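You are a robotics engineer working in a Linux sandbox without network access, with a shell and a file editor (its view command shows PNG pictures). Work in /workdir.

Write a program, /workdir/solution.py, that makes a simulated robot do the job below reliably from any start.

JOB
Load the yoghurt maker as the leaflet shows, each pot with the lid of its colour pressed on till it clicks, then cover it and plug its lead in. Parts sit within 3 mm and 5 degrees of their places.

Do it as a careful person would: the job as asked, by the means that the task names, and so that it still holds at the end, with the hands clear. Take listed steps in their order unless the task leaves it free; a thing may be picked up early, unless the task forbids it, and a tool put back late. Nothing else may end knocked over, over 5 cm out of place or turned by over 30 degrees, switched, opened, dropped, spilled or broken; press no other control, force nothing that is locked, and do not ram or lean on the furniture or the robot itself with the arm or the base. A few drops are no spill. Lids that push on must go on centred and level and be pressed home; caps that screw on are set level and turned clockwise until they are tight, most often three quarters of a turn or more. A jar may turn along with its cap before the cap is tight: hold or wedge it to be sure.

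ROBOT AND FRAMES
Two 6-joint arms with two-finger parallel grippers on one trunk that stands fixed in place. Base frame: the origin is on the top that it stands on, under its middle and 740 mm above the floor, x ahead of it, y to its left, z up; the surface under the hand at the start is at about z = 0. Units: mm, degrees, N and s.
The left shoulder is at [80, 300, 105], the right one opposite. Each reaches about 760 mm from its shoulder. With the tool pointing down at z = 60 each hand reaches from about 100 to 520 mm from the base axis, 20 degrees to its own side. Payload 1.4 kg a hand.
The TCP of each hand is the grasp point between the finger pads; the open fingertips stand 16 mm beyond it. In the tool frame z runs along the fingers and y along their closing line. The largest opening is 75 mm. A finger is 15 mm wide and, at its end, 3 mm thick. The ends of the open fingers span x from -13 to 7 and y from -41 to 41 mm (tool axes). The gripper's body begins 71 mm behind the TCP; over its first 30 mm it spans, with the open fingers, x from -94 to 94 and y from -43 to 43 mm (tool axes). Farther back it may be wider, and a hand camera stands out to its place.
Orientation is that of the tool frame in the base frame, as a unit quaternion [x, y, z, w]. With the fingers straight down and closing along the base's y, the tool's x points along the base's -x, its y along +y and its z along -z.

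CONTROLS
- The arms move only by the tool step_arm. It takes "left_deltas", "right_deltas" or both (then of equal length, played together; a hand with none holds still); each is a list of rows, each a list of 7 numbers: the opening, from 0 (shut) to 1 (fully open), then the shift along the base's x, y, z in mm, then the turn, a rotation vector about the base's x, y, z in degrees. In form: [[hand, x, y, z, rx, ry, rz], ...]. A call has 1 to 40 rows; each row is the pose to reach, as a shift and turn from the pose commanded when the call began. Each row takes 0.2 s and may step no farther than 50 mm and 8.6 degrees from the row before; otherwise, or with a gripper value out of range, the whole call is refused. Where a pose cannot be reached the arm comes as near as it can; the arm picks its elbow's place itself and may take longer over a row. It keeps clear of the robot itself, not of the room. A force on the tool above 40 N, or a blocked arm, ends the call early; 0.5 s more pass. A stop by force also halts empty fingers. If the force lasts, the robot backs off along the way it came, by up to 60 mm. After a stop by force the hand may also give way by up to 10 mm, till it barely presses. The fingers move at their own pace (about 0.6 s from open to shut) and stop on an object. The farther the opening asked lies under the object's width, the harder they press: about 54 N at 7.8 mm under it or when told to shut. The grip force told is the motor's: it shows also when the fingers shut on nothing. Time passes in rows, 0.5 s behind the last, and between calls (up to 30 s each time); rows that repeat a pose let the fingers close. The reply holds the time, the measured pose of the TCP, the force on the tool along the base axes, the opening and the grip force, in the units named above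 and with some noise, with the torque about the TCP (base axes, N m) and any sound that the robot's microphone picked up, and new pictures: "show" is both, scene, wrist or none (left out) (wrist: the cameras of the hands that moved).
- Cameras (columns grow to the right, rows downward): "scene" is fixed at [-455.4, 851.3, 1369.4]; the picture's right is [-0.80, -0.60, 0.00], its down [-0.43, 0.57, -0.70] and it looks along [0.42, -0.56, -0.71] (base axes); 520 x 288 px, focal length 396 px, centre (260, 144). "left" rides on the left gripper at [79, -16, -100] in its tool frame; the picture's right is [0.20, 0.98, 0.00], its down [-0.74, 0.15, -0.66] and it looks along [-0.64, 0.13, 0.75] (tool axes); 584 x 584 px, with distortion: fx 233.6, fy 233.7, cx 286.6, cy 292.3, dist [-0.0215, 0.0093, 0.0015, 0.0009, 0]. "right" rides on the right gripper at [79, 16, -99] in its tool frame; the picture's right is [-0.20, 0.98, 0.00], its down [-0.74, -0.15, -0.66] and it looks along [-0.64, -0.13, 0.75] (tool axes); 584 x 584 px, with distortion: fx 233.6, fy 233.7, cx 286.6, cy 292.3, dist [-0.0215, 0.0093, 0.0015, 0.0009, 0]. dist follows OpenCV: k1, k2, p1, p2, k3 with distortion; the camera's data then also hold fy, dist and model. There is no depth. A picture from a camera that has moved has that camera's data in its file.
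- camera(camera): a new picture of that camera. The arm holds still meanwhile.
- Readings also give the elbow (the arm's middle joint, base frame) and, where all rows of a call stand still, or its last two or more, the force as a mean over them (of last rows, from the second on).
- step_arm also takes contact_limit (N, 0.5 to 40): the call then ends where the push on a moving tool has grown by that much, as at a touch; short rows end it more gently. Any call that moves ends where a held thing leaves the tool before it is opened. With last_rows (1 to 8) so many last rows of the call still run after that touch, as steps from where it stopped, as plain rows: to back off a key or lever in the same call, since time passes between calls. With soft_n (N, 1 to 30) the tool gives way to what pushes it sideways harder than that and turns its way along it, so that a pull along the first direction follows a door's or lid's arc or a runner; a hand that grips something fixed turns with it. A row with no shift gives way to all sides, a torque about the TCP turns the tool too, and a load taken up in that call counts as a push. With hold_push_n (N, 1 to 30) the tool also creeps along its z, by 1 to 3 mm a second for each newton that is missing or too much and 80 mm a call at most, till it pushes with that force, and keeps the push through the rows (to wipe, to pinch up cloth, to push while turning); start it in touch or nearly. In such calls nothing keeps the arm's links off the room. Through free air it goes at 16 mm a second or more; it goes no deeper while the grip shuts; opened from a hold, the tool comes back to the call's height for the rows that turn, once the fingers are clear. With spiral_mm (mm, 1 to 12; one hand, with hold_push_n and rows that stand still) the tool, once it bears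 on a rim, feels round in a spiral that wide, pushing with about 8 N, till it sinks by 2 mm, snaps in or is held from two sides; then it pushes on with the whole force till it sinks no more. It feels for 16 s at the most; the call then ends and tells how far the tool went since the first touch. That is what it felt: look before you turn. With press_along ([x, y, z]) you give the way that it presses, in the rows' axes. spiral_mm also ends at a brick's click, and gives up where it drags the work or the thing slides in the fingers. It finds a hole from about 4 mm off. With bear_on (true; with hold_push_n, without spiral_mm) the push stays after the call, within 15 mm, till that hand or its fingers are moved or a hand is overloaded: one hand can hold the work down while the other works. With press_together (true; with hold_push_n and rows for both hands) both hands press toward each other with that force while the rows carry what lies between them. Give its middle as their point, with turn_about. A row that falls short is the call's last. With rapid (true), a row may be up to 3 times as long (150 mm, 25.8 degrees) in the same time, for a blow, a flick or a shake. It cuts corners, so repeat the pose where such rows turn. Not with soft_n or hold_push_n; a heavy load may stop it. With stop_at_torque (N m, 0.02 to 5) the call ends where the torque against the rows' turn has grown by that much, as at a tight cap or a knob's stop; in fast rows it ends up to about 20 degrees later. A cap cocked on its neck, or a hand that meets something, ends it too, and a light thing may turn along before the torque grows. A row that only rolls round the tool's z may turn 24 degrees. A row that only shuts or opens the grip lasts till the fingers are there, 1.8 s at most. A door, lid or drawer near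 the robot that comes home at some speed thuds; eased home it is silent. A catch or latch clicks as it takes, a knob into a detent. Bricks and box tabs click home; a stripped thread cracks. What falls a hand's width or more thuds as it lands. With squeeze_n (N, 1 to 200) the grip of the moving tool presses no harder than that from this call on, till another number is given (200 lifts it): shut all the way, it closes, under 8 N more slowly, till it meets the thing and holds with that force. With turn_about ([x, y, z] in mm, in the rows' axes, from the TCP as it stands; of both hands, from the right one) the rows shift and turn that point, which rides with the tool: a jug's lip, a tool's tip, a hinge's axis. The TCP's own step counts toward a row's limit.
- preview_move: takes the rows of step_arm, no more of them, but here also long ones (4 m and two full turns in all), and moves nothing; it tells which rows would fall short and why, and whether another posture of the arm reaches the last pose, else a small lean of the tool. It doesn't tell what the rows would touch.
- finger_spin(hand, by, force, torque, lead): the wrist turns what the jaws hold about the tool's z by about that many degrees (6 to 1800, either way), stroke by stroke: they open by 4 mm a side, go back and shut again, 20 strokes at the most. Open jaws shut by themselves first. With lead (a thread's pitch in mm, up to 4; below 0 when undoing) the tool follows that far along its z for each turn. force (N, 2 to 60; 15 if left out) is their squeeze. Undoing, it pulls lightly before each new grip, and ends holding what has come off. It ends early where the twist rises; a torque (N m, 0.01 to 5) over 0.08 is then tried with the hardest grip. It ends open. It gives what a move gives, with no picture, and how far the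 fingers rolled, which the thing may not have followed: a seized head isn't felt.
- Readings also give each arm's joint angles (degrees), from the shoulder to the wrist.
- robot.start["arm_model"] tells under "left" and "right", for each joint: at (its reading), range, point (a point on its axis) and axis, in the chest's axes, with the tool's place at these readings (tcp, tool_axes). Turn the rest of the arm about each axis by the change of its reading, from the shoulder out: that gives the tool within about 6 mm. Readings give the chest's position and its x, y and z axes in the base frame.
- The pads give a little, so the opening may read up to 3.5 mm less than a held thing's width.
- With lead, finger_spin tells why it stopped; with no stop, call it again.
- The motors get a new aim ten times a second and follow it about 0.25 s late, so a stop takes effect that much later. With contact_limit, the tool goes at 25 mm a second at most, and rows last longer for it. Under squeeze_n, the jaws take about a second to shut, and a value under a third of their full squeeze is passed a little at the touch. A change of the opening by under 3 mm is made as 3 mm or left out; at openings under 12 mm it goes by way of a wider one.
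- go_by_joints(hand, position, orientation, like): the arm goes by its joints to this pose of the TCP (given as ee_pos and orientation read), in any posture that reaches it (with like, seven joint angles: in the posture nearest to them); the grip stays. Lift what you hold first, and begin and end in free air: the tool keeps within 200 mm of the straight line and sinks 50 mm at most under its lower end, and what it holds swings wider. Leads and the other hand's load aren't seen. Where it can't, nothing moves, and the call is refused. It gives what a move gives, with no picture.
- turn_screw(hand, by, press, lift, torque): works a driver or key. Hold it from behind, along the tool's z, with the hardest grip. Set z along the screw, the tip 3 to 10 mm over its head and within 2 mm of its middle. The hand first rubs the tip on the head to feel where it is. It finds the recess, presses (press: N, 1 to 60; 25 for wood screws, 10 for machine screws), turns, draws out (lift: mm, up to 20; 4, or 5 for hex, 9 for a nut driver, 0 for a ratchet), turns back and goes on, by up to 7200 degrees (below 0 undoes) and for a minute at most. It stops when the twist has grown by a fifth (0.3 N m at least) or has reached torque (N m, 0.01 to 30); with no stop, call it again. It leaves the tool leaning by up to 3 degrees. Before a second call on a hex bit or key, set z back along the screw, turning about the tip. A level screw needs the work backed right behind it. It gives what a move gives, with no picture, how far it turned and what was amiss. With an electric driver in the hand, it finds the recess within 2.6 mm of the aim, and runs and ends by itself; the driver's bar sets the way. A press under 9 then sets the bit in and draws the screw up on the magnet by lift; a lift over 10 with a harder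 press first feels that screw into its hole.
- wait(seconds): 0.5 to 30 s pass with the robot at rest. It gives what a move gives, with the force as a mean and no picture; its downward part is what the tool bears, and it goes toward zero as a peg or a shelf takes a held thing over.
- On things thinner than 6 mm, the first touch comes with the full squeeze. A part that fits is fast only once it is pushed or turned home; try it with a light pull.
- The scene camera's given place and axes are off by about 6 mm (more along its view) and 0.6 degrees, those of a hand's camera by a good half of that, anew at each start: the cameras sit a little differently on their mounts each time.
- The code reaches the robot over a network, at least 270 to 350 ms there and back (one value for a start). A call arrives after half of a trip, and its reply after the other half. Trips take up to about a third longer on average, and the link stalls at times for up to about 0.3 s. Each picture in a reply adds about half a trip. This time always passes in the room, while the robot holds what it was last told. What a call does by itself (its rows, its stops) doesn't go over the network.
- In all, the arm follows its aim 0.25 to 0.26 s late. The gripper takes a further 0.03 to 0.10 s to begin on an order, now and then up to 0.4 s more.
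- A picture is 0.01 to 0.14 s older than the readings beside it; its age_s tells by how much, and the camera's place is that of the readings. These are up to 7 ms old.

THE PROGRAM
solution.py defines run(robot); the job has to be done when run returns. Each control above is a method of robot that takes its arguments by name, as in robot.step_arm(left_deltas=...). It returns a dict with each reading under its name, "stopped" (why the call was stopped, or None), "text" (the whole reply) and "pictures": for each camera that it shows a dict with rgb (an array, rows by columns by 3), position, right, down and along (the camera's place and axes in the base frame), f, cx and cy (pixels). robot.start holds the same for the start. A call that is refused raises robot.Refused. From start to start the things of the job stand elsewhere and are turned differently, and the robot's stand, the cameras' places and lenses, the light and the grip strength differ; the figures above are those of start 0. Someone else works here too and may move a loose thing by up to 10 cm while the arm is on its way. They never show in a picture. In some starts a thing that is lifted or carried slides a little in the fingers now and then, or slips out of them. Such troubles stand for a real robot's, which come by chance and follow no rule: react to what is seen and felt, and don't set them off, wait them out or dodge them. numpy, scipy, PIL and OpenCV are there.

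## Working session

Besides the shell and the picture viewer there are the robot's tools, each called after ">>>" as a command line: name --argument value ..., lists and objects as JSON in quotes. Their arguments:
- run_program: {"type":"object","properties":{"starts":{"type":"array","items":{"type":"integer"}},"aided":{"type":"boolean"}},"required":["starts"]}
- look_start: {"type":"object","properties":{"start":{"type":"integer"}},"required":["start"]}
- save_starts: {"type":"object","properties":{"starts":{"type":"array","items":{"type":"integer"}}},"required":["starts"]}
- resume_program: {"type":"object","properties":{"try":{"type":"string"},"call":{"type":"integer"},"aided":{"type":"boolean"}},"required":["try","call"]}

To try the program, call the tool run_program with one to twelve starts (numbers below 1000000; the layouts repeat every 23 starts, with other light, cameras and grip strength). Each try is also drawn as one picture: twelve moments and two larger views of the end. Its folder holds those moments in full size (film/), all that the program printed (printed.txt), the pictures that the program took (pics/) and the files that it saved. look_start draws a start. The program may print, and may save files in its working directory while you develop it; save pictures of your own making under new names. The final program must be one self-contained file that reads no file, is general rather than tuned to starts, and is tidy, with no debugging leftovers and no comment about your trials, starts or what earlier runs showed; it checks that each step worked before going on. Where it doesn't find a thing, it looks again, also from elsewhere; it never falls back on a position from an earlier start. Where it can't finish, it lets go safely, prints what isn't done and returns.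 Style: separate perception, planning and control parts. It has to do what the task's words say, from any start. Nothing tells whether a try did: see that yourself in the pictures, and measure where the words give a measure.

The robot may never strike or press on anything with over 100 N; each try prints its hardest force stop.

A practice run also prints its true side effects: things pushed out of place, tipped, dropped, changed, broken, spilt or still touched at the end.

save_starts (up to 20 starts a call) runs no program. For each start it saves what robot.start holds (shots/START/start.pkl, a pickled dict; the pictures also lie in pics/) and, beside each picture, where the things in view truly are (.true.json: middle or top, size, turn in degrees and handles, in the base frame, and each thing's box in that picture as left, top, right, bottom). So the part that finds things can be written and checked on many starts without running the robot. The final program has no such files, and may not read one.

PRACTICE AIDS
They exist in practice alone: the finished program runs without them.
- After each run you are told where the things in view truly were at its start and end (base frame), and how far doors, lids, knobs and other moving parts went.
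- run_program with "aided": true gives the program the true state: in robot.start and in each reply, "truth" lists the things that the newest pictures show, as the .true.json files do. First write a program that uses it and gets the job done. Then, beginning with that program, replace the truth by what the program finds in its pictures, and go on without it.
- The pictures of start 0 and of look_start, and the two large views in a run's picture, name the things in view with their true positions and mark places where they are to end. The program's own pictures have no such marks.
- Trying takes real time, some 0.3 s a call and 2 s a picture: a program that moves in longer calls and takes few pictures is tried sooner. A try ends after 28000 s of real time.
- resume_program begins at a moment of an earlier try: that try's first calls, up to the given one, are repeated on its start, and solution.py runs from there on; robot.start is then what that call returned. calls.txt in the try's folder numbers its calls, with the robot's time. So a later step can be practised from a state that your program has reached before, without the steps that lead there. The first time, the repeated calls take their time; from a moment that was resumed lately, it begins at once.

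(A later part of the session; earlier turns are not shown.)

```bash
cd /workdir && cat src/10_head.py src/55_scene.py src/65_plan.py
```

```text
"""Load a yoghurt maker with seven pots, lid them, cover it and plug it in.

The file has five parts: geometry, perception, planning, control and the job.
Units are mm, degrees and N. Poses are 4 x 4 matrices in the base frame.
"""
import math
import re
from contextlib import suppress
from dataclasses import dataclass, replace
from functools import cache, partial
from itertools import islice, product

import cv2
import numpy as np
from scipy import ndimage
from scipy.optimize import least_squares
from scipy.spatial.transform import Rotation


class Trouble(Exception):
    """A step did not work out as it should."""


# =============================================================================
# Perception: the map of the table
# =============================================================================

def in_hand(tool, thing):
    """A thing on the table as it sits between fingers that shut on it, posed in the tool frame."""
    backwards = thing.kind in POINTED and unit(heading_of(tool)) @ thing.pose[:3, 0] < 0
    pose = inverse(tool) @ standing(thing.place, heading_of(tool) + 180 * backwards)
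    up = pose[:3, 2] * [1, 0, 1] / math.hypot(pose[0, 2], pose[2, 2])
    across = np.array([0.0, math.copysign(1, pose[1, 1]), 0.0])
    pose[:3, :3], pose[1, 3] = np.transpose([np.cross(across, up), across, up]), 0.0
    return replace(thing, pose=pose)


def measure_load(view, load):
    """Update a held thing's pose in the tool frame: it can slide along the fingers and pivot between them."""
    pivot = shift(*apply(inverse(load.pose), (0, 0, 11)))
    last = view.tool @ load.pose @ pivot
    low = apply(inverse(view.tool @ load.pose), view.eye)[2] < COVER_TOP + 15
    if load.kind == "fallen pot" or load.kind == "cover" and low:
        return      # too little shows of the pot, and of the cover's knob
    loose, sure = (0.25, 0.7) if load.kind == "plug" else (1.0, 0.9)    # a plug's outline hardly tells its pitch

    def shape(eye):
        return held_edges(load, apply(pivot, eye)) - np.r_[pivot[:3, 3], np.zeros(6)]

    def fit_from(x, z, pitch, doubt, reaches):
        freedom = [doubt, 0.3, doubt, 0, loose * doubt, 0]
        return fit_edges(view, shape, last @ shift(x, 0, z) @ turn(1, pitch), freedom, reaches)

    def merit(fit):
        change = difference(last, fit.pose)
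        return fit.score * (1 - 0.02 * length(change[:3]) - 0.003 * length(change[3:]))

    fit = fit_from(0, 0, 0, 1.5, (4, 3, 2, 2))
    if fit.share < sure:
        starts = product((-8, -4, 0, 4, 8), (-12, -8, -4, 0, 4), (-14, -7, 0, 7, 14))
        slid = max((fit_from(*start, 2.5, (7, 4, 3, 2, 2)) for start in starts), key=merit)
        fit = slid if merit(slid) > 1.05 * merit(fit) + 2 else fit
    if fit.share > 0.55:
        load.pose = inverse(view.tool) @ fit.pose @ inverse(pivot)


class Scene:
    """What the pictures so far tell: the maker, what is in it, the loose things and the bare table."""

    def __init__(self):
        self.maker = None
        self.fitted = []    # things in or on the maker, posed in its frame
        self.loose = []
        self.hints = []     # places where something went missing
        self.bare = np.zeros(GRID.shape[:2], bool)

    def on_maker(self, part):
        return replace(part, pose=self.maker.pose @ part.pose)

    def things(self):
        """Everything known, posed in the base frame."""
        return self.loose + [self.maker] + [self.on_maker(part) for part in self.fitted] if self.maker else self.loose

    def solids(self, without=()):
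        return [solid for thing in self.things() if thing not in without for solid in thing.solids]

    def of_kind(self, kind, colour):
        """The loose things of this sort that are worth going to."""
        things = [thing for thing in self.loose if thing.is_a(kind, colour)]
        most = max((thing.support for thing in things), default=0)
        return [thing for thing in things if thing.support > min(0.5 * most, 0.7)]

    def take_in(self, view, held=None, missing=None):
        """Bring the map up to date with a picture."""
        view.blockers = [thing.blocker for thing in self.things() + [held] if thing and thing not in self.loose]
        self.loose = [thing for thing in self.loose if not self._is_gone(view, thing)]
        for one in find_things(view, 0.7, missing):
            self._add(one)
        view.blockers = []
        table, seen = overhead(view, "table", 0)
        near = np.linalg.norm(GRID - view.eye, axis=2) < 2.3 * view.eye[2]
        self.bare |= ndimage.binary_erosion((table > 0.7) & (seen > 0.9) & near, iterations=2)

    @staticmethod
    def _is_gone(view, thing):
        size = 6 if thing.kind in ("cover", "plug") else 16
        if length(view.eye - thing.place) > 25 * size or thing.error > size:
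            return False
        return view.share("table", apply(thing.pose, rings((size, 1.5 * size), MIDDLE[thing.kind]))) > 0.9

    def _add(self, one):
        if apart(one.place, self.maker.place) < RADIUS["maker"] + 15:
            return
        pose, support = standing(one.place, one.yaw), one.share / one.error ** 0.5
        for thing in sorted(self.loose, key=lambda thing: length(thing.place - one.place)):
            gate = min(70, 15 + 2 * (thing.error + one.error))
            if (thing.kind, thing.colour) == (one.kind, one.colour) and apart(thing.place, one.place) < gate:
                thing.support += support
                if one.error < max(thing.error, 3.5):
                    thing.pose, thing.error = pose, one.error
                return
        self.loose.append(Thing(one.kind, one.colour, pose, one.error, support))
        if one.error < 5 and (one.kind, one.colour) != ("lid", "white"):    # a pot's top can pass for a white lid
            self._oust_others(self.loose[-1])

    def _oust_others(self, sure):
        """Strike out whatever was thought to stand where this thing surely does."""
        self.loose = [thing for thing in self.loose if thing is sure or "plug" in (thing.kind, sure.kind)
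                      or apart(thing.place, sure.place) > RADIUS[thing.kind] + RADIUS[sure.kind] - 20]

    def confirm(self, view, thing, doubt):
        """Measure a loose thing in a close picture. False if it is not where it was."""
        view.blockers = [other.blocker for other in self.things() if other is not thing and other.error < 8]
        fit = fit_standing(view, thing, doubt, 5.0, 0.8) or fit_standing(view, thing, doubt + 9, 10.0, 0.8)
        view.blockers = []
        if not fit or not -10 < fit[0].pose[2, 3] < 17:
            return False
        thing.pose, thing.error, thing.support = fit[0].pose, 1.5, thing.support + 1
        thing.upturned = thing.kind == "lid" and is_upturned(view, thing)
        self._oust_others(thing)
        return True

    def review(self, view, place):
        """Measure what is thought to stand at a place. What does not show there loses support, and at last its entry."""
        for thing in sorted(self.loose, key=lambda thing: -thing.support):
            if thing in self.loose and apart(thing.place, place) < 40 and not self.confirm(view, thing, 12):
                thing.support -= 0.5
        self.loose = [thing for thing in self.loose if thing.support > 0]

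    def forget(self, thing):
        self.loose = [other for other in self.loose if other is not thing]
        self.hints.append(thing.place)

    def lifted(self, thing):
        self.loose.remove(thing)
        self.bare |= np.linalg.norm(GRID - thing.place, axis=2) < RADIUS[thing.kind] + 15

    def track_maker(self, view, held=None, doubt=5.0):
        """Measure the maker, with what stands in it, in a close picture. False if it does not show."""
        parts, sure = [Thing("maker", "white", np.eye(4))] + self.fitted, 0.52
        if held and held.kind == "cover":       # only the lids show well through it
            parts, sure = [part for part in self.fitted if part.kind == "lid"], 0.35

        def fit_from(x, y, doubt):
            return fit_maker(view, shift(x, y, 0) @ self.maker.pose, doubt, partial(stack_edges, parts))

        view.blockers = [held.blocker] if held else []
        fit = best_fit([fit_from(0, 0, doubt / 2), fit_from(0, 0, doubt)])
        if fit.share < sure:    # it may have been moved
            steps = range(-105, 106, 15)
            far = best_fit(fit_from(x, y, 10) for x, y in product(steps, steps) if math.hypot(x, y) < 112)
            fit = far if far.score > 1.1 * fit.score and far.share > 0.8 * sure else fit
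        view.blockers = []
        if fit.share < 0.6 * sure or fit.count < 35:
            return False
        self.maker.pose = standing(apply(fit.pose, DECK * UP) - DECK * UP, bearing(fit.pose[:, 0]))
        return True

    def track_socket(self, view, held):
        """Measure the socket's boss from above."""
        view.blockers = [(held.pose, 18.0, HEIGHT["plug"])]
        fits = [fit_edges(view, boss_edges, self.maker.pose, [doubt, doubt, 0.3, 0, 0, 0.3], reaches)
                for doubt, reaches in ((2, (5, 3, 2, 2)), (6, (20, 14, 10, 6, 4, 3, 2)))]
        view.blockers = []
        fit = max(fits, key=lambda fit: fit.count)
        if fit.share > 0.55 and fit.count > 15:
            self.maker.pose = fit.pose
        return fit.share > 0.55 and fit.count > 15

    def admit(self, view, part):
        """Count a part, posed in the maker's frame, as fitted if the picture shows it there and all the way down."""
        thing = self.on_maker(part)
        fit = fit_edges(view, thing.edges, thing.pose, [3, 3, 2, 0, 0, 0], (8, 5, 3, 2))
        sits = fit.share > 0.3 and fit.pose[2, 3] < thing.place[2] + 3.3
        if sits:
            self.fitted.append(part)
        return sits

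    def charted(self, places, radius):
        """For each place, how much of the table round it has been seen to bear nothing but known things."""
        known = self.bare.copy()
        for x, y, size, _ in self.solids():
            known |= np.hypot(GRID[..., 0] - x, GRID[..., 1] - y) < size + 30
        shares = ring_share((known.astype(np.float32), np.ones(known.shape, np.float32)), 0, radius, 0)
        return ndimage.map_coordinates(shares, (np.reshape(places, (-1, 3)) - GRID[0, 0]).T[:2] / CELL, order=0)

    def has_room(self, thing, place, margin=8.0):
        return all(apart(solid, place) > solid[2] + RADIUS[thing.kind] + margin for solid in self.solids([thing]))

    def free_spots(self, thing, margin):
        """Places on the bare table with room for the thing, for fingers round it and for a margin more."""
        bare = self.bare if thing.kind != "cover" else ndimage.binary_closing(self.bare, iterations=5)
        room = ndimage.distance_transform_edt(bare, CELL)
        for x, y, radius, _ in self.solids([thing]):
            room = np.minimum(room, np.hypot(GRID[..., 0] - x, GRID[..., 1] - y) - radius - 25)
        return GRID[::3, ::3][room[::3, ::3] > RADIUS[thing.kind] + margin - 4]

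# =============================================================================
# Planning: grips and moves
# =============================================================================

@dataclass
class Grip:
    height: float       # over the thing's foot
    width: float
    approach: float     # the opening on the way to it
    release: float      # the opening that lets it go
    fitting_tilt: float  # the most that the hand may lean when it fits the thing into the maker


GRIPS = {"pot": Grip(39, 53.3, 75, 64, 35), "fallen pot": Grip(27, 53.3, 75, 64, 0), "lid": Grip(12.5, 54.4, 75, 66, 45),
         "cover": Grip(77, 31, 60, 55, 45), "plug": Grip(10, 18.9, 45, 40, 5), "maker": Grip(36, 20.7, 40, 40, 10)}
TILTS = (15, 10, 20, 5, 25, 0, 30, 35, 40, 45, 50, 55, 60, 64, 68, 72)
# For what lies the wrong way up: the hand's lean when it takes it, how it is set down, and the hand's way from there.
FLIPS = {"lid": (45, shift(-30, 0, 27.3) @ turn(1, 85), (55, 0, -8)), "fallen pot": (48, ON_FOOT, (0, 0, 0))}
TIP = 16.0              # from the TCP to the fingers' ends
WEB = 36.0              # from the maker's middle to the wall between two wells
LID_FORCE, PLUG_FORCE, DRAG_FORCE, FLIP_FORCE = 33.0, 30.0, 7.0, 14.0
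FLIP_SQUEEZE, FULL_SQUEEZE = 12.0, 200.0
EASY_COST, STAGE_COST, DRAG_COST, HANDOVER_COST = 8.0, 2.0, 9.0, 4.0


def grip_pose(kind, tilt):
    """The tool in the frame of a thing that it grips, heading along x. A level hand holds by its very tips."""
    level = max(0.0, tilt - 55) / 20
    return hand_pose((GRIPS[kind].height + 4 * level) * UP, 0, tilt) @ shift(0, 0, -9 - 4 * level)


@dataclass
class Move:
    """What to do with a thing next: "fit" it into the maker, "stage" it nearer, "drag" it into reach or "flip" it."""
    action: str
    arm: object
    thing: Thing
    pick: Shaft
    goal: np.ndarray
    cost: float


def cheapest(moves):
    return min(filter(None, moves), key=lambda move: move.cost, default=None)


class Planner(Space):
    """Chooses arms, grips and places."""

    def shun(self, move):
        self.shunned.append(move)

    def nearest_arm(self, place):
        return min(self.arms, key=lambda arm: apart(arm.linkage.base, place))

    def site(self, arm, place, grip, opening, headings=(), **options):
        """The best shaft to a thing's place, with one of these headings or else from any side."""
        outward, step = bearing(place - arm.linkage.base), 5 if apart(place, arm.linkage.base) < 160 else 15
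        asides = [wrap(heading - outward) for heading in headings] or range(-90, 91, step)
        choices = [(abs(aside) / 45, standing(place, outward + aside) @ grip) for aside in asides]
        return self.best_shaft(arm, choices, opening, **options)

    def pick_site(self, arm, thing, tilt, opening, original, sides=(0, 180)):
        """The best shaft to a thing, which may stand in for an original elsewhere. One that is not round is taken across."""
        headings = [bearing(thing.pose[:, 0]) + side for side in sides if thing.kind in POINTED]
        return self.site(arm, thing.place, grip_pose(thing.kind, tilt), opening, headings, without=[original],
                         floor=thing.place[2], leeway=LEEWAY * bool(headings))

    def drop_site(self, action, arm, load, place, without=()):
        """The best shaft down which a held thing, posed in the tool frame, gets to a place."""
        return self.site(arm, place, inverse(load.pose), GRIPS[load.kind].release, load=load, without=without,
                         push=LID_FORCE * ((action, load.kind) == ("fit", "lid")))

    def carry(self, action, arm, thing, goal, original=None):
        """The best way for one arm to take a thing to a goal in one grip, or None."""
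        best, sizes = None, GRIPS[thing.kind]
        for opening, tilt in product((sizes.approach, sizes.release), TILTS):
            cost = abs(tilt - 14) / 10 + 2 * (opening < sizes.approach)
            if action == "fit" and tilt > sizes.fitting_tilt or best and cost >= best.cost:
                continue
            pick = self.pick_site(arm, thing, tilt, opening, original)
            drop = pick and self.drop_site(action, arm, in_hand(pick.pose, thing), goal, [thing, original])
            if drop:
                best = cheapest([best, Move(action, arm, thing, pick, goal, cost + pick.cost + drop.cost)])
        return best

    def spots(self, thing, arm, margin=0.0):
        """Free places, first those that are handy for this arm and the one at the maker, and far from anything unknown."""
        fitter, free = self.nearest_arm(self.scene.maker.place), self.scene.free_spots(thing, margin)

        def cost(spot, charted):
            ranges = [apart(spot, one.linkage.base) for one in (arm, fitter)]
            return (sum(max(0, 260 - far) * 3 + max(0, far - 330) for far in ranges) + 1500 * max(0.0, 0.92 - charted)
                    + 3 * max(0.0, 170 - length(spot)) + 0.2 * apart(spot, thing.place))

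        spread = []
        for spot in free[np.argsort(list(map(cost, free, self.scene.charted(free, 160))))]:
            if len(spread) < 12 and all(apart(spot, other) > 40 for other in spread):
                spread.append(spot)
        return spread

    def flip_sites(self, arm, thing, load, without=()):
        """Free places, each with a shaft down which a held lid gets to stand on its rim, or a fallen pot on its foot."""
        _, set_down, stroke = FLIPS[thing.kind]
        grip = set_down @ inverse(load.pose)
        for spot in self.spots(thing, arm, 0.7 * stroke[0]):
            shaft = self.site(arm, spot, grip, GRIPS[thing.kind].release, load=load, without=without, leeway=LEEWAY,
                              stroke=stroke @ grip[:3, :3])
            if shaft:
                yield spot, shaft

    def flipping(self, arm, thing, original=None):
        """A move that takes an upturned lid or a fallen pot in a grip in which it can be set right, or None."""
        pick = self.pick_site(arm, thing, FLIPS[thing.kind][0], FULL_OPENING, original, sides=(0,))
        if pick and any(self.flip_sites(arm, thing, in_hand(pick.pose, thing), [thing, original])):
            return Move("flip", arm, thing, pick, thing.place, pick.cost)
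        return None

    def main_moves(self, thing, goal, original=None):
        """The moves that fit a thing from where it is, or that flip it if it needs that first."""
        if thing.upturned or thing.kind == "fallen pot":
            return (self.flipping(arm, thing, original) for arm in self.arms)
        return [self.carry("fit", self.nearest_arm(self.scene.maker.place), thing, goal, original)]

    def staging(self, arm, thing, goal):
        """A move to a free place from which the thing's main move can be made."""
        if thing.kind not in POINTED and not self.carry("stage", arm, thing, thing.place):
            return None
        for spot in self.spots(thing, arm):
            move, there = self.carry("stage", arm, thing, spot), standing(spot, bearing(spot - arm.linkage.base))
            if move and any(self.main_moves(replace(thing, pose=there), goal, thing)):
                return replace(move, cost=move.cost + STAGE_COST)
        return None

    def dragging(self, thing):
        """A move that draws a lid or the cover by the shut fingertips: nearer if it is far, or away from an arm's foot.

        The tips hook over a lid's far edge if they get there. If they only press on its top they may slide,
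        so then the stroke is too short for them to slide off and flip it.
        """
        arm = self.nearest_arm(thing.place)
        outward, far = bearing(thing.place - arm.linkage.base), apart(thing.place, arm.linkage.base)
        top, outs = (HEIGHT["lid"], (36, 16, 4)) if thing.kind == "lid" else (COVER_TOP, (-34, -46, -58))

        def tips(out, *angles):
            return hand_pose(thing.place + top * UP + out * unit(outward), *angles) @ shift(0, 0, -TIP)

        if far > 400:       # with the camera out to one side
            choices = [(tilt / 10 + (outs[0] - out) / 4, tips(out, outward, tilt, roll))
                       for out, tilt, roll in product(outs, (45, 52, 58, 63), (90, -90))]
        else:
            choices = [(abs(aside) / 45 + out / 4, tips(out, outward + aside, tilt))
                       for out, tilt, aside in product((0, 6, 16), (0, 5, 10, 20), range(-60, 61, 5))]
        pick = (far > 400 or far < 160) and self.best_shaft(arm, choices, 0, without=[thing])
        if not pick:
            return None
        out = (apply(pick.pose, TIP * UP) - thing.place) @ unit(outward)
        stroke = 24 if far < 160 else -out - 20 if 0 < out < RADIUS["lid"] else -80

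        def open_part(aside):
            steps = np.outer(np.linspace(0, stroke, 11), unit(outward + aside))
            free = [gaps([shift(*step) @ pick.pose], hand_balls(arm, 0), self.scene.solids([thing])).min() > 5
                    and self.scene.has_room(thing, thing.place + step, 2) for step in steps[1:]]
            return steps[np.cumprod(free).sum()]

        way = max(map(open_part, (0, 20, -20)), key=lambda way: round(length(way)))
        return Move("drag", arm, thing, pick, thing.place + way, DRAG_COST + pick.cost) if length(way) > 15 else None

    def next_move(self, things, goal, at_hand=None):
        """The best move for getting any of these things to a goal in the maker, or None. An arm at hand is preferred."""
        def priced(moves):
            return [replace(move, cost=move.cost + HANDOVER_COST * (at_hand not in (None, move.arm))) for move in moves if move]

        fitter = self.nearest_arm(self.scene.maker.place)
        things = sorted(things, key=lambda thing: apart(thing.place, fitter.linkage.base))
        moves = priced(move for thing in things for move in self.main_moves(thing, goal))
        for thing in things:
            if not any(move.cost < EASY_COST for move in moves):
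                moves += priced([thing.kind in ("lid", "cover") and self.dragging(thing)]
                                + [self.staging(arm, thing, goal) for arm in self.arms])
        return cheapest(moves)

    def plugging(self, plug, maker, margin, without=()):
        """The best grip for taking the plug to the socket of a maker in this pose and pushing it home, or None.

        The hand heads towards the lead, so that its camera looks down on the socket.
        The joints have to stay a margin from their limits.
        """
        seat = maker @ PLUG_SEAT
        tail, anchor = apply(seat, (-70, 0, 0)), apply(plug.pose, (-450, 0, 0))
        in_the_way = crosses_cylinder(anchor - maker[:3, 3], tail[None] - maker[:3, 3], RADIUS["maker"] + 10, 99).any()
        strain = (50 * in_the_way + max(0.0, apart(tail, anchor) - 420) / 15 + (apart(seat[:3, 3], plug.place) / 120) ** 4
                  + (wrap(bearing(seat[:, 0]) - bearing(plug.pose[:, 0])) / 90) ** 2)
        moves = []
        for arm, tilt in product(self.arms, (0, 3, GRIPS["plug"].fitting_tilt)):
            grip = turn(2, 180) @ grip_pose("plug", tilt)
            joints = arm.calibration.joints(seat @ grip)
            room = min(arm.linkage.room(joints + arm.linkage.give(joints, PLUG_FORCE * seat[:3, 0])),
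                       *(arm.calibration.room(seat @ shift(*offset) @ grip) for offset in ((0, 0, 0), (-30, 0, 25))))
            pick = room > margin and self.best_shaft(arm, [(0.0, plug.pose @ grip)], GRIPS["plug"].approach, without,
                                                     floor=plug.place[2], leeway=LEEWAY)
            if pick:
                cost = strain + pick.cost + tilt / 10 + 2 * max(0.0, 1 - room / 10)
                moves.append(Move("fit", arm, plug, pick, seat[:3, 3], cost))
        return cheapest(moves)

    def maker_turn(self, plug, reluctance):
        """By how much to turn the maker for the plug to reach its socket; not at all if that is nearly as good."""
        options = [(move.cost + abs(angle) / 90 + reluctance * bool(angle), angle)
                   for angle in range(-180, 181, 5) if abs(angle) != 5
                   for move in [self.plugging(plug, self.scene.maker.pose @ turn(2, angle), 4, self.scene.loose)] if move]
        if not options:
            raise Trouble("there is no way to get the plug into the socket")
        return min(options)[1]

    def stroke(self, angle):
        """A grip on a wall between two wells by which the empty maker can be turned that far."""
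        maker = self.scene.maker
        arm, choices = self.nearest_arm(maker.place), []
        for wall, side, tilt in product(range(0, 360, 60), (90, -90), (0, 5, 10)):
            grip = turn(2, wall) @ standing((WEB, 0, 0), side) @ grip_pose("maker", tilt)
            end = maker.pose @ turn(2, angle) @ grip
            if shaft_over(arm, end, hand_balls(arm, 40), self.ceiling):
                choices.append((tilt / 10 + 2 * max(0.0, 1 - arm.calibration.room(end) / 20), maker.pose @ grip))
        pick = self.best_shaft(arm, choices, GRIPS["maker"].approach, without=[maker])
        if pick is None:
            raise Trouble("there is no way to take hold of the maker")
        return Move("turn", arm, maker, pick, maker.place, pick.cost)

    def lookout(self, place, arm=None):
        """An arm, and a pose from which its camera has a near look at a place."""
        arm = arm or self.nearest_arm(place)
        radius = float(np.clip(apart(place, arm.linkage.base) - 70, 190, 560))
        tilt = np.interp(radius, (300, 560), (15, 48))
        return arm, stance(arm, bearing(place - arm.linkage.base), radius, self.ceiling + 70, tilt)
```

```bash
cd /workdir && cat src/75_handle.py
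```

```text
# =============================================================================
# Control: handling things
# =============================================================================

class Handler:
    """Takes things and sets them down, checking each move by eye and by feel."""

    def __init__(self, arms, scene, planner):
        self.arms, self.scene, self.planner = arms, scene, planner
        self.way_back = None    # the shaft from which the held thing came
        self.maker_slid = 0.0   # how far the plug has pushed the maker
        self.regrips = 0        # how often the plug has been put back to be gripped anew

    def go(self, arm, end, then=()):
        opening = arm.opening if arm.load else arm.asked_opening
        arm.follow(self.planner.route(arm, end, opening, arm.load) + list(then))

    def park(self, arm):
        if apart(arm.tool[:3, 3], rest_pose(arm)[:3, 3]) > 30:
            self.go(arm, rest_pose(arm))

    def travel(self, arm, end, opening=None, then=()):
        """Go to a pose at the height of travel, with the other arm out of the way, and look."""
        for other in self.arms:
            if other is not arm:
                self.park(other)
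        if opening is not None:
            arm.asked_opening = opening
        self.go(arm, end, then)
        return arm.view()

    def descend(self, arm, shaft, height, opening=None):
        return self.travel(arm, shaft.top, opening, shaft.between(shaft.height, min(height, shaft.height)))

    def look_at(self, place, arm=None, missing=None):
        view = self.travel(*self.planner.lookout(place, arm), FULL_OPENING)
        self.scene.take_in(view, missing=missing)
        self.scene.review(view, place)

    def inspect(self, move):
        """Hover over a thing and measure it and its neighbours. False if it is not there."""
        arm, opening = move.arm, move.pick.opening or FULL_OPENING
        over = shaft_over(arm, move.pick.top, hand_balls(arm, opening), self.planner.ceiling, 0, LEEWAY) or move.pick
        view = self.travel(arm, over.top, opening)
        self.scene.take_in(view)
        if move.thing in self.scene.loose and self.scene.confirm(view, move.thing, 8):
            return True
        self.scene.forget(move.thing)
        return False

    def is_allowed(self, move):
        try:
            path = self.planner.route(move.arm, move.pick.top, move.pick.opening)[::-3][:30][::-1]
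        except Trouble:
            return False
        return move.arm.may_follow(path + [raised(move.pick.pose, -3)], move.pick.opening)

    def vetted(self, arm, plan):
        """The best move that plan() gives, leaving out any that the robot would not let this hovering arm make."""
        for _ in range(8):
            move = plan()
            if move is None or move.arm is not arm:
                break
            if self.is_allowed(move):
                return move
            self.planner.shun(move)
        return None

    def close_in(self, move):
        """Come down near a thing and measure it again. Returns the shaft to it."""
        arm, thing, shaft = move.arm, move.thing, move.pick
        hold, top = inverse(thing.pose) @ shaft.pose, max(0.0, thing.place[2]) + HEIGHT[thing.kind]
        near = max(top + 45 - shaft.pose[2, 3], top + 10 - (shaft.pose @ arm.calibration.mount)[2, 3])
        hidden = (move.action, thing.kind) == ("drag", "cover")     # shut fingers may hide its knob
        if not self.scene.confirm(self.descend(arm, shaft, near, shaft.opening), thing, 5) and not hidden:
            raise Trouble(f"the {thing.name} is no longer where it was")
        shaft = replace(shaft, pose=thing.pose @ hold)
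        arm.settle(shaft.at(top + 22 - shaft.pose[2, 3]), within=1.0)
        return shaft

    def grip(self, arm, shaft, kind):
        """Sink to the foot of a shaft and shut the fingers on what is there."""
        if arm.sink(shaft) > 6:
            raise Trouble(f"the fingers met something on their way to the {kind}")
        arm.set_opening(0)
        if not arm.holds(kind):
            raise Trouble(f"the fingers missed the {kind}")

    def pick_up(self, move, lift=60.0):
        arm, thing = move.arm, move.thing
        shaft = self.close_in(move)
        self.grip(arm, shaft, thing.kind)
        arm.load, self.way_back = in_hand(arm.tool, thing), shaft
        self.scene.lifted(thing)
        arm.nudge(shaft.at(20))
        arm.follow(shaft.between(30, min(lift, shaft.height)))
        self.check_load(arm)

    def check_load(self, arm):
        """Measure how the held thing sits in the fingers. Returns the picture, and the thing in the base frame."""
        view = arm.view()
        if not arm.holds(arm.load.kind):
            raise Trouble(f"the {arm.load.name} has slipped out of the fingers")
        measure_load(view, arm.load)
        return view, replace(arm.load, pose=view.tool @ arm.load.pose)

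    def let_go(self, arm, shaft):
        """Open the fingers, rise from the thing and look."""
        arm.set_opening(GRIPS[arm.load.kind].release)
        arm.load = None
        arm.nudge(raised(arm.tool, 22))
        arm.follow(shaft.between(35, max(35.0, min(65.0, shaft.height))))
        return arm.view()

    def set_down(self, arm, shaft):
        """Stand the held thing on the table at the foot of a shaft."""
        self.descend(arm, shaft, 30)
        self.check_load(arm)
        arm.settle(shaft.at(15), within=3.0)
        if arm.sink(shaft, beyond=20) > 15:
            raise Trouble(f"something is in the way of the {arm.load.name}")
        thing = replace(arm.load, pose=arm.tool @ arm.load.pose, error=4.0)
        thing.pose = standing(thing.place * [1, 1, 0], bearing(thing.pose[:, 0]))
        self.scene.loose.append(thing)
        self.let_go(arm, shaft)

    def stage(self, move):
        """Take a thing to a free place."""
        arm = move.arm
        self.pick_up(move)
        shaft = self.planner.drop_site("stage", arm, arm.load, move.goal)
        if shaft:
            self.travel(arm, shaft.top)
            self.scene.take_in(*self.check_load(arm))
        if not shaft or not self.scene.has_room(arm.load, move.goal):
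            shaft = self.way_back
        self.set_down(arm, shaft)

    def flip(self, move):
        """Take an upturned lid or a fallen pot, and set it right at a free place."""
        arm = move.arm
        self.pick_up(move)
        sites = islice(self.planner.flip_sites(arm, move.thing, arm.load), 4)
        spot, shaft = min(sites, key=lambda site: site[1].cost, default=(None, None))
        if not shaft:
            raise Trouble(f"there is no room to set the {move.thing.name} right")
        if move.thing.kind == "lid":
            self.wheel_over(arm, shaft, spot)
        else:
            arm.load = replace(arm.load, kind="pot", pose=arm.load.pose @ inverse(ON_FOOT))
            self.set_down(arm, shaft)

    def wheel_over(self, arm, shaft, spot):
        """Stand the held lid on its rim and wheel it over between the fingers, which hold it only lightly for that."""
        self.descend(arm, shaft, 25)
        arm.settle(shaft.at(12), within=2.0)
        self.scene.loose.append(replace(arm.load, pose=standing(spot), error=20.0, upturned=False))
        arm.load, lead, onward = None, arm.lead(), shift(*(5 * unit(heading_of(shaft.pose))))
        arm.sink(shaft, beyond=12)
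        touch = pose = arm.tool
        arm.set_squeeze(FLIP_SQUEEZE)
        try:
            for force in np.minimum(np.arange(3.0, 20.0, 1.5), FLIP_FORCE):
                if arm.short_of(touch, UP) < 10:
                    pose = onward @ pose
                    arm.bear(pose, -UP, force, lead)
            arm.bear(pose, -UP, 0, lead)
        finally:
            arm.asked_opening = GRIPS["lid"].release
            arm.set_squeeze(FULL_SQUEEZE)
        self.look_at(spot, arm)

    def drag(self, move):
        """Draw a thing over the table under the shut fingertips."""
        arm, thing = move.arm, move.thing
        shaft = self.close_in(move)
        lead, way = arm.lead(), (move.goal - thing.place) * [1, 1, 0]
        arm.sink(shaft, beyond=8)
        for pose in [shaft.pose] * 2 + line(shaft.pose, shift(*way) @ shaft.pose, 10):
            arm.bear(pose, -UP, DRAG_FORCE, lead)
        arm.bear(pose, -UP, 0, lead)
        followed = 0.75 if thing.kind == "lid" else 0.3      # the tips slide on it as well
        thing.pose, thing.error = shift(*(followed * way)) @ thing.pose, 12.0
        arm.follow(line(arm.tool, raised(arm.tool, 50)))
        self.look_at(thing.place, arm)

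    def find_maker_again(self, arm, held=None, doubt=5.0):
        """Measure the maker from where the hand is; if it has been moved, look for it."""
        if not self.scene.track_maker(arm.view(), held, doubt):
            raise Trouble("the maker is not where it was")

    def turn_maker(self, angle, home):
        """Turn the empty maker by one stroke, and bring it back towards its home place."""
        move = self.planner.stroke(angle)
        arm, maker = move.arm, move.thing
        self.travel(arm, move.pick.top, GRIPS["maker"].approach)
        self.find_maker_again(arm, doubt=8)
        shaft = self.planner.stroke(angle).pick
        hold = inverse(maker.pose) @ shaft.pose
        self.descend(arm, shaft, 45)
        self.find_maker_again(arm)
        shaft = replace(shaft, pose=maker.pose @ hold)
        arm.settle(shaft.at(25), within=1.0)
        self.grip(arm, shaft, "maker")
        hold, end = inverse(maker.pose) @ arm.tool, standing((*home[:2], maker.place[2]), bearing(maker.pose[:, 0]) + angle)
        for _ in range(2):
            arm.nudge(raised(maker.pose, 4) @ hold)
        for pose in line(maker.pose, end, 20, 12):
            arm.nudge(raised(pose, 4) @ hold)
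        maker.pose = standing((*(arm.tool @ inverse(hold))[:2, 3], end[2, 3]), bearing((arm.tool @ inverse(hold))[:, 0]))
        arm.follow([maker.pose @ hold])
        arm.set_opening(GRIPS["maker"].release)
        arm.follow(self.planner.way_up(arm, hand_balls(arm, arm.opening)))
        self.find_maker_again(arm, doubt=12)

    def bring(self, arm, seat, entry):
        """Carry the held thing to over its seat in the maker. Returns the shaft to the seat."""
        def plan():
            for drop in (0, 4):     # what is held low down falls the last bit
                shaft = self.planner.drop_site("fit", arm, arm.load, apply(self.scene.maker.pose, seat + drop * UP))
                if shaft:
                    return shaft
            raise Trouble(f"there is no room to fit the {arm.load.name} in this grip")

        self.travel(arm, plan().top)
        self.find_maker_again(arm, self.check_load(arm)[1], doubt=8)
        shaft = plan()
        self.descend(arm, shaft, entry + 12)
        return shaft

    def line_up(self, arm, shaft, seat, entry):
        """Steer the held thing by eye to the entry height straight over a seat. Returns the corrected shaft."""
        heading = bearing((shaft.pose @ arm.load.pose)[:, 0])
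        for _ in range(3):
            self.find_maker_again(arm, self.check_load(arm)[1])
            shaft = replace(shaft, pose=standing(apply(self.scene.maker.pose, seat), heading) @ inverse(arm.load.pose))
            miss = difference(shaft.at(entry), arm.tool)
            arm.settle(shaft.at(entry))
            if length(miss[:2]) < 2.5 and miss[2] < 6:
                break
        return shaft

    def insert(self, arm, seat, entry, depth):
        """Lower the held thing to within a depth of its seat, feeling round for the way in if it lands on a rim.

        Returns the shaft to the seat, and the motors' lead in free air.
        """
        shaft = self.bring(arm, seat, entry)
        for x, y in ((0, 0), (0, 0), (2.5, 0), (-2.5, 0), (0, 2.5), (0, -2.5)):
            shaft = self.line_up(arm, shaft, seat + (x, y, 0), entry)
            lead, arm.snapped = arm.lead(), False
            if arm.sink(shaft, beyond=10) < depth:
                return shaft, lead
            arm.bear(shaft.pose, -UP, 0, lead)
            arm.nudge(shaft.at(entry + 4))
        raise Trouble(f"the {arm.load.name} does not go down into its place")

    def rub_in(self, arm, shaft, lead):
        """Rub the held cover to all sides, so that it drops inside the maker's rim if it has landed on it."""
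        inward = bearing(arm.linkage.base - shaft.pose[:3, 3])
        for side in [10 * unit(inward + angle) for angle in range(0, 360, 60)] + [np.zeros(3)]:
            arm.bear(shaft.pose, -UP, 4, lead + arm.linkage.give(arm.joints, side))
        arm.bear(shaft.pose, -UP, 0, lead)

    def take_again(self, arm, shaft, load):
        """Go back down a shaft to a thing that has just been let go, and grip it as before."""
        arm.follow(shaft.between(arm.tool[2, 3] - shaft.pose[2, 3], 35))
        arm.settle(shaft.at(25), within=1.0)
        self.grip(arm, shaft, load.kind)
        arm.load = load

    def press_home(self, arm, shaft, lead):
        """Press the held lid down till it snaps on, and ease off. False if it does not."""
        with suppress(Trouble):     # the snap may come with a stop by force
            for force in np.arange(6, LID_FORCE + 1, 3):
                if not arm.snapped and arm.force[2] < 34:
                    arm.bear(shaft.pose, -UP, force, lead)
        arm.bear(shaft.pose, -UP, 0, lead)
        return arm.snapped

    def offer_plug(self, arm, aside):
        """Carry the held plug to just before and over the socket. Returns the tool's pose for the seated plug."""
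        def before(gap, height):    # with the nose a little up, for it droops under a push
            return self.scene.maker.pose @ shift(gap, aside, height) @ PLUG_SEAT @ turn(1, -2) @ inverse(arm.load.pose)

        if self.maker_slid > 100:
            raise Trouble("the maker slides away from the plug")
        arm.follow(sweep(arm.linkage.base, arm.tool, before(PLUG_NOSE + 22, 26), 15, 4))
        for gap, height in ((10, 14), (4, 10)):
            view, plug = self.check_load(arm)
            if not self.scene.track_socket(view, plug):
                raise Trouble("the socket is not to be seen")
            if lean(before(0, 0) @ DOWN) > 8 or self.regrips < 2 and has_swung(view, plug):
                self.regrips += 1
                raise Trouble("the plug has swung round in the fingers")
            arm.settle(before(PLUG_NOSE + gap, height), within=1.2)
        arm.sink(Shaft(before(PLUG_NOSE + 3, 3.5)))
        return before(0, 0)

    def enter_socket(self, arm, seated, way, lead):
        """Lean the plug on the socket's face and slide it down into the mouth. Returns the line to push along."""
        goal = raised(seated, 3.5)
        for force in (1, 3, 6):
            arm.bear(goal, way, force, lead)
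        on_face = arm.short_of(seated, way)
        for _ in range(10):
            if arm.force[2] > arm.TOUCH + 1 or arm.tool[2, 3] < seated[2, 3] - 3 or arm.short_of(seated, way) < on_face - 2:
                break
            goal = raised(goal, -1.5)
            arm.bear(goal, way, 6, lead)
        return goal, on_face

    def push_plug(self, arm, seated):
        """Push the plug in till it snaps, rocking it if need be, and ease off. False if it does not snap.

        Under a firm push the plug also bears down on the socket, which holds the maker in its place.
        """
        way, lead, arm.snapped = -self.scene.maker.pose[:3, 0], arm.lead(), False
        goal, on_face = self.enter_socket(arm, seated, way, lead)

        def push(force, rock=(0, 0, 0)):
            """Bear on the plug, giving way to the socket in height and keeping it straight. Returns how far it went."""
            nonlocal goal
            before, down = arm.short_of(seated, way), np.interp(force, (15, 24), (0, 5))
            if not arm.snapped:
                rise = np.clip((arm.force[2] - 4 - down) / 6, -1, 1)
                goal = moved(goal, np.r_[0, 0, rise, 0.5 * difference(arm.tool, seated)[3:]])
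                arm.bear(moved(goal, np.r_[0, 0, 0, self.scene.maker.pose[:3, :3] @ rock]), way, force,
                         lead + arm.linkage.give(arm.joints, -down * UP))
            return before - arm.short_of(seated, way)

        with suppress(Trouble):     # the snap may come with a stop by force
            for force in range(9, 34, 3):
                slides = push(force) > 7 and force > 15
                nose_in = arm.short_of(seated, way) < on_face - 8.5
                if slides or length(arm.force) > 35.5 or force > 21 and not nose_in:
                    break
            for rock in ((0, 3.5, 0), (0, -3.5, 0), (0, 0, 3.5), (0, 0, -3.5)) if nose_in else ():
                if arm.short_of(seated, way) > -60:
                    push(15, rock)
                    push(min(force - 3 * slides, 30), rock)
        arm.bear(goal, way, 0, lead)
        self.note_slide((arm.tool - seated)[:3, 3] * [1, 1, 0] + (0 if arm.snapped else PLUG_NOSE / 2) * way, way)
        if not arm.snapped:
            self.pull_out(arm, goal, -way, lead)
        return arm.snapped

    def note_slide(self, slide, way):
        """Follow the maker if the plug has pushed it along."""
        if slide @ way > 5:
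            self.scene.maker.pose = shift(*slide) @ self.scene.maker.pose
            self.maker_slid += length(slide)

    def pull_out(self, arm, goal, way, lead):
        """Draw a plug that has not snapped in straight back till it is clear of the socket."""
        start = arm.tool
        for force in range(4, 25, 4):
            arm.bear(goal, way, force, lead)
            if arm.short_of(start, way) < -PLUG_NOSE - 5:
                break
        arm.bear(goal, way, 0, lead)

    def recover(self):
        """After trouble: rise clear, with the fingers open unless they still hold their load, and look for what fell."""
        for arm in self.arms:
            lost, place = arm.load and not arm.holds(arm.load.kind) and arm.load, arm.tool[:3, 3] * [1, 1, 0]
            if lost:
                self.scene.hints.append(place)
                arm.load = None
            if not arm.load and arm.asked_opening == 0 and arm.opening > 3:
                arm.set_opening(min(FULL_OPENING, arm.opening + 14))
            if not arm.load or arm.load.kind != "plug":
                balls = np.vstack([hand_balls(arm, arm.opening), load_balls(arm.load)])
                arm.follow(self.planner.way_up(arm, balls))
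            if lost:
                self.look_at(place, arm, lost)

    def put_back(self):
        """Return whatever is held to where it came from."""
        for arm in self.arms:
            if arm.load:
                self.set_down(arm, self.way_back)
```

```bash
cd /workdir && cat src/70_control.py src/80_job.py
```

```text
# =============================================================================
# Control: moving soft arms precisely
# =============================================================================

def read_pose(reply, name):
    pose = shift(*reply[name + "_ee_pos"])
    pose[:3, :3] = Rotation.from_quat(reply[name + "_orientation"]).as_matrix()
    return pose


def stated_mount(reply, name):
    picture = reply["pictures"][name]
    camera = shift(*picture["position"])
    camera[:3, :3] = Rotation.from_matrix(np.transpose([picture[axis] for axis in ("right", "down", "along")])).as_matrix()
    return inverse(read_pose(reply, name)) @ camera


class Arm:
    """One arm. It is told true poses, and corrects what its soft joints leave over."""
    ROW_SHIFT, ROW_TURN, ROW_ELBOW, CALL_ROWS = 46.0, 8.0, 8.0, 40
    TOUCH, BLOCKED = 5.0, 14.0

    def __init__(self, robot, name):
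        self.robot, self.name = robot, name
        self.linkage = Linkage(name)
        self.calibration = Calibration(self.linkage)
        self.calibration.mount = stated_mount(robot.start, name)
        self.note(robot.start)
        self.aim, self.asked_opening = self.read, FULL_OPENING
        self.load = None        # the held thing, posed in the tool frame
        self.snapped = False    # whether a snap was heard since this was last reset
        self.held_off = False   # whether the robot cut the last move short to keep clear of itself

    def note(self, reply):
        self.reply, self.read = reply, read_pose(reply, self.name)
        self.joints = self.linkage.joints(self.read)
        self.opening = reply[self.name + "_grip_width"]
        self.force = np.array(reply[self.name + "_ft_force"])

    @property
    def tool(self):
        return self.calibration.tool(self.joints)

    def view(self):
        """What the hand camera shows once the arm has stopped swinging."""
        for _ in range(0 if self.name in self.reply.get("pictures", {}) else 4):
            before = self.joints
            self.send([self.aim], look=True)
            if abs(self.joints - before).max() < 0.4:
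                break
        return View(self.reply["pictures"][self.name], self.calibration.mount, self.tool, self.opening)

    def as_read(self, pose):
        return self.linkage.forward(self.calibration.joints(pose))

    def deltas(self, start, aims, opening):
        return {self.name + "_deltas": [[opening / FULL_OPENING, *map(float, difference(start, aim))] for aim in aims]}

    def may_follow(self, path, opening):
        """Whether the robot would find the arm clear of itself all along a path of true poses."""
        reply = self.robot.preview_move(**self.deltas(self.aim, map(self.as_read, path), opening))
        return "would meet" not in reply["text"]

    def send(self, aims, look=False):
        """Play aims as rows; slowly with the cover, which swings easily."""
        poses, pace = [self.aim], 0.4 if self.load and self.load.kind == "cover" else 1.0
        for aim in aims:
            bend = abs(self.linkage.joints(aim)[2] - self.linkage.joints(poses[-1])[2])
            poses += line(poses[-1], aim, pace * self.ROW_SHIFT, pace * self.ROW_TURN, bend / (pace * self.ROW_ELBOW))
        for first in range(1, len(poses), self.CALL_ROWS):
            part = poses[first:first + self.CALL_ROWS]
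            self.note(self.robot.step_arm(**self.deltas(poses[first - 1], part, self.asked_opening),
                                          show="wrist" if look else "none"))
            text, stopped = self.reply["text"], self.reply["stopped"]
            self.snapped |= bool(re.search(r"heard.*(snap|click)", text))
            self.held_off = "would meet" in text
            fell_short = re.search(rf"out of reach[^(]*\b{len(part)}\b", text)
            self.aim = self.read if stopped else part[-1]
            if stopped:
                raise Trouble(f"the {self.name} arm was stopped")
            if self.held_off or fell_short:     # the motors' aim has stopped short too; the force tells where
                self.aim = self.linkage.forward(self.joints + self.linkage.give(self.joints, -self.force))
            if self.held_off:
                return

    def follow(self, path):
        """Move through true poses, leaving the joints' lag as it comes."""
        aims = [self.as_read(pose) for pose in path]
        for _ in range(4):
            self.send(aims + aims[-1:])
            miss = difference(self.read, aims[-1])
            if length(miss[:3]) < 24 and length(miss[3:]) < 6:
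                return
            nearest = int(np.argmin([length(difference(self.read, aim)[:3]) for aim in aims]))
            self.aim, aims = self.read, aims[nearest + 2:] or aims[-1:]
        raise Trouble(f"the {self.name} hand does not get to where it should")

    def nudge(self, pose):
        """Move straight to a true pose nearby, keeping up the lead that the aim has now."""
        change = difference(self.read, self.as_read(pose))
        if length(change[3:]) < 0.9:
            change[3:] = 0
        aim = moved(self.aim, change)
        self.send(line(self.aim, aim, 12) + [aim])

    def settle(self, pose, within=0.7, rise=4.0, tries=5):
        """Nudge the tool until the readings put it straight over or under the pose."""
        for _ in range(tries):
            miss = difference(self.tool, pose)
            if length(miss[:2]) < within and abs(miss[2]) < rise and length(miss[3:]) < 1.3:
                return
            self.nudge(raised(pose, -miss[2]) if abs(miss[2]) < rise else pose)
            if self.force[2] > self.BLOCKED + 6:
                raise Trouble(f"the {self.name} hand met something")

    def sink(self, shaft, beyond=0.0):
        """Feel down a shaft to its foot, or that much beyond. Returns the height at which the tool stopped."""
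        for _ in range(40):
            height = self.tool[2, 3] - shaft.pose[2, 3]
            if height < 0.8 - beyond or self.force[2] > (self.TOUCH if height < 6 else self.BLOCKED):
                break
            self.nudge(shaft.at(max(height - np.clip(height / 2, 2.5, 6), -beyond)))
            if self.held_off:
                break
        return self.tool[2, 3] - shaft.pose[2, 3]

    def lead(self):
        """How far the motors' aim is ahead of the joints."""
        return self.linkage.joints(self.aim) - self.joints

    def short_of(self, goal, way):
        return float((goal[:3, 3] - self.tool[:3, 3]) @ way)

    def bear(self, goal, way, force, lead):
        """Push along a way with a force beyond that of the given lead, keeping in line with the goal."""
        joints = self.calibration.joints(shift(*(-self.short_of(goal, way) * way)) @ goal)
        aim = self.linkage.forward(joints + lead + self.linkage.give(joints, force * way))
        self.send(line(self.aim, aim, 6) + [aim] * 2)

    def set_opening(self, opening):
        self.asked_opening = opening
        self.send([self.aim] * 3)

    def set_squeeze(self, force):
        self.note(self.robot.step_arm(**self.deltas(self.aim, [self.aim] * 5, self.asked_opening), squeeze_n=force, show="none"))

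    def holds(self, kind):
        return self.asked_opening == 0 and abs(self.opening - GRIPS[kind].width) < 4


# =============================================================================
# The job
# =============================================================================

# As the leaflet shows: plain in the middle, then damson, then quince, which starts by the socket.
LEAFLET = [("white", 0), ("purple", 2), ("purple", 4), ("purple", 6), ("yellow", 1), ("yellow", 3), ("yellow", 5)]

# Stances (outward swing, radius, height, tilt) of a first and a second round of pictures.
SURVEYS = [[(40, 200, 250, 20), (-5, 200, 250, 20), (-50, 200, 250, 20), (-60, 170, 170, 3), (0, 190, 170, 3), (60, 190, 170, 3)],
           [(55, 200, 250, 30), (15, 200, 250, 30), (-25, 200, 250, 30), (-65, 190, 200, 10), (60, 190, 170, 3)]]


class Job:
    TRIES = 5

    def __init__(self, robot):
        self.robot = robot
        self.arms = [Arm(robot, "left"), Arm(robot, "right")]
        self.scene = Scene()
        self.planner = Planner(self.scene, self.arms)
        self.handler = Handler(self.arms, self.scene, self.planner)
        self.shots = {}

    def steps(self):
        """The steps in their order, as (description, method, arguments)."""
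        return ([("find the things", self.survey, ()), ("turn the socket towards the plug", self.face_socket, ())]
                + [(f"put a {colour} pot in well {well}", self.load_pot, (colour, well)) for colour, well in LEAFLET]
                + [(f"press a {colour} lid on the pot in well {well}", self.lid_pot, (colour, well)) for colour, well in LEAFLET]
                + [("put the cover on", self.put_cover_on, ()), ("plug the lead in", self.plug_in, ())])

    def survey(self):
        """Look round with both hands, calibrate the arms and map the table."""
        stances = SURVEYS[bool(self.shots)]
        for arm in self.arms:
            taken = []
            for swing, *rest in stances:
                self.handler.go(arm, stance(arm, -swing * arm.linkage.side, *rest))
                taken.append((arm.view(), arm.joints))
            arm.calibration.mount = measure_mount([view for view, _ in taken])
            for view, joints in taken:
                view.remount(arm.calibration.mount)
                self.shots[view] = arm.calibration, joints
        maker = calibrate_by_survey(self.shots)
        if maker is None:
            raise Trouble("the maker is not to be seen")
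        self.scene.maker = Thing("maker", "white", maker, error=3.0)
        for view in self.shots:
            self.scene.take_in(view)
        self.shots.clear()

    def search(self, kind, colour, found):
        """Look where the thing was, behind the maker and all over the table, till found() gives something."""
        missing = Thing(kind, colour, np.eye(4))
        known = [thing.place for thing in self.scene.loose if thing.is_a(kind, colour)]
        maker = self.scene.maker.place
        behind = maker + 90 * unit(bearing(maker - self.planner.nearest_arm(maker).linkage.base))
        sweeps = [(place, arm) for arm in sorted(self.arms, key=lambda arm: apart(arm.linkage.base, maker))
                  for swing, radius in product((0, 45, -45), (260, 480))
                  for place in [arm.linkage.base + radius * unit(swing)] if radius < 300 or self.scene.charted(place, 120) > 0.88]
        places = [(place, None) for place in self.scene.hints[-2:][::-1] + known[:3] + [behind]] + sweeps
        self.scene.hints = []
        result = found()
        while not result and places:
            self.handler.look_at(*places.pop(0), missing)
            result = found()
        if not result:
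            raise Trouble(f"no {missing.name} is to be found within reach")
        return result

    def fetch(self, kind, colour, seat):
        """Get a thing into the hand that can fit it, by way of other places if need be. Returns that arm."""
        def next_move(things, at_hand=None):
            return self.planner.next_move(things, apply(self.scene.maker.pose, seat), at_hand)

        actions = {"fit": self.handler.pick_up, "stage": self.handler.stage, "drag": self.handler.drag,
                   "flip": self.handler.flip}
        for _ in range(10):
            for arm in self.arms:
                if arm.load:
                    return arm
            move = self.search(kind, colour, lambda: next_move(self.scene.of_kind(kind, colour)))
            try:
                if self.handler.inspect(move):
                    move = self.handler.vetted(move.arm, partial(next_move, [move.thing], move.arm))
                    if move:
                        actions[move.action](move)
            except Trouble:
                self.planner.shun(move)
                raise
        raise Trouble(f"the {kind} could not be fetched")

    def find_plug(self):
        return self.search("plug", "dark", lambda: max(self.scene.of_kind("plug", "dark"), default=None,
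                                                       key=lambda plug: plug.support))

    def face_socket(self):
        """While the maker is empty and light, turn it if the plug could not be pushed into its socket otherwise."""
        self.handler.look_at(self.find_plug().place)
        home = self.scene.maker.place.copy()
        for stroke in range(8):
            angle = self.planner.maker_turn(self.find_plug(), reluctance=0.7 if stroke else 2.0)
            if angle == 0:
                return
            self.handler.turn_maker(angle / math.ceil(abs(angle) / 45), home)
        raise Trouble("the maker does not turn")

    def fitted(self, arm, shaft, seat):
        """Let go of the thing in its seat, and see that it stays there."""
        part = replace(arm.load, pose=seat)
        if not self.scene.admit(self.handler.let_go(arm, shaft), part):
            raise Trouble(f"the {part.name} is not in its place")

    def load_pot(self, colour, well):
        seat = WELLS[well] + WELL_FLOOR * UP
        arm = self.fetch("pot", colour, seat)
        shaft, _ = self.handler.insert(arm, seat, DECK - WELL_FLOOR + 10, depth=8)
        self.fitted(arm, shaft, standing(seat))

    def lid_pot(self, colour, well):
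        seat = WELLS[well] + LID_SEAT * UP
        arm = self.fetch("lid", colour, seat)
        shaft, lead = self.handler.insert(arm, seat, WELL_FLOOR + HEIGHT["pot"] - LID_SEAT + 8, depth=7)
        if not self.handler.press_home(arm, shaft, lead):
            raise Trouble("the lid does not click")
        self.fitted(arm, shaft, standing(seat))

    def put_cover_on(self):
        seat = DECK * UP
        arm = self.fetch("cover", "green", seat)
        for _ in range(3):
            shaft, lead = self.handler.insert(arm, seat, LID_SEAT + HEIGHT["lid"] - DECK + 10, depth=10)
            self.handler.rub_in(arm, shaft, lead)
            cover = arm.load
            with suppress(Trouble):
                return self.fitted(arm, shaft, standing(seat))
            self.handler.take_again(arm, shaft, cover)
        raise Trouble("the cover does not go down inside the rim")

    def plug_in(self):
        arm = next((arm for arm in self.arms if arm.load), None)
        if arm is None:
            plan = partial(self.planner.plugging, self.find_plug(), self.scene.maker.pose, margin=-6)
            move = plan()
            move = move and self.handler.inspect(move) and plan()
            if not move:
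                raise Trouble("the plug cannot be taken")
            self.handler.pick_up(move, lift=40)
            arm = move.arm
        for aside in (0, -2.5, 2.5, -5, 5):
            if self.handler.push_plug(arm, self.handler.offer_plug(arm, aside)):
                break
        else:
            raise Trouble("the plug does not click in")
        balls, seated = hand_balls(arm, GRIPS["plug"].release), self.scene.maker.pose @ PLUG_SEAT @ inverse(arm.load.pose)
        shaft = shaft_over(arm, seated, balls, self.planner.ceiling, 0, LEEWAY) or Shaft(seated)
        self.fitted(arm, shaft, PLUG_SEAT)

    def quietly(self, action, *arguments):
        """Carry out an action. Returns the trouble that it ran into, or None."""
        try:
            action(*arguments)
        except (Trouble, self.robot.Refused, ValueError, ArithmeticError) as trouble:
            return trouble
        return None

    def attempt(self, action, arguments):
        """Try a step, and again after trouble. Returns the last trouble if it never works."""
        for _ in range(self.TRIES):
            trouble = self.quietly(action, *arguments)
            if trouble is None:
                break
            self.quietly(self.handler.recover)
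            self.quietly(self.handler.put_back)
        return trouble

    def run(self):
        steps = self.steps()
        for index, (description, action, arguments) in enumerate(steps):
            trouble = self.attempt(action, arguments)
            if trouble:
                print(f"Could not {description}: {trouble}.")
                print("Not done: " + "; ".join(step[0] for step in steps[index:]) + ".")
                self.quietly(self.handler.put_back)
                break
        else:
            print("The maker is loaded, covered and plugged in.")
        for arm in self.arms:
            self.quietly(self.handler.park, arm)


def run(robot):
    Job(robot).run()
```

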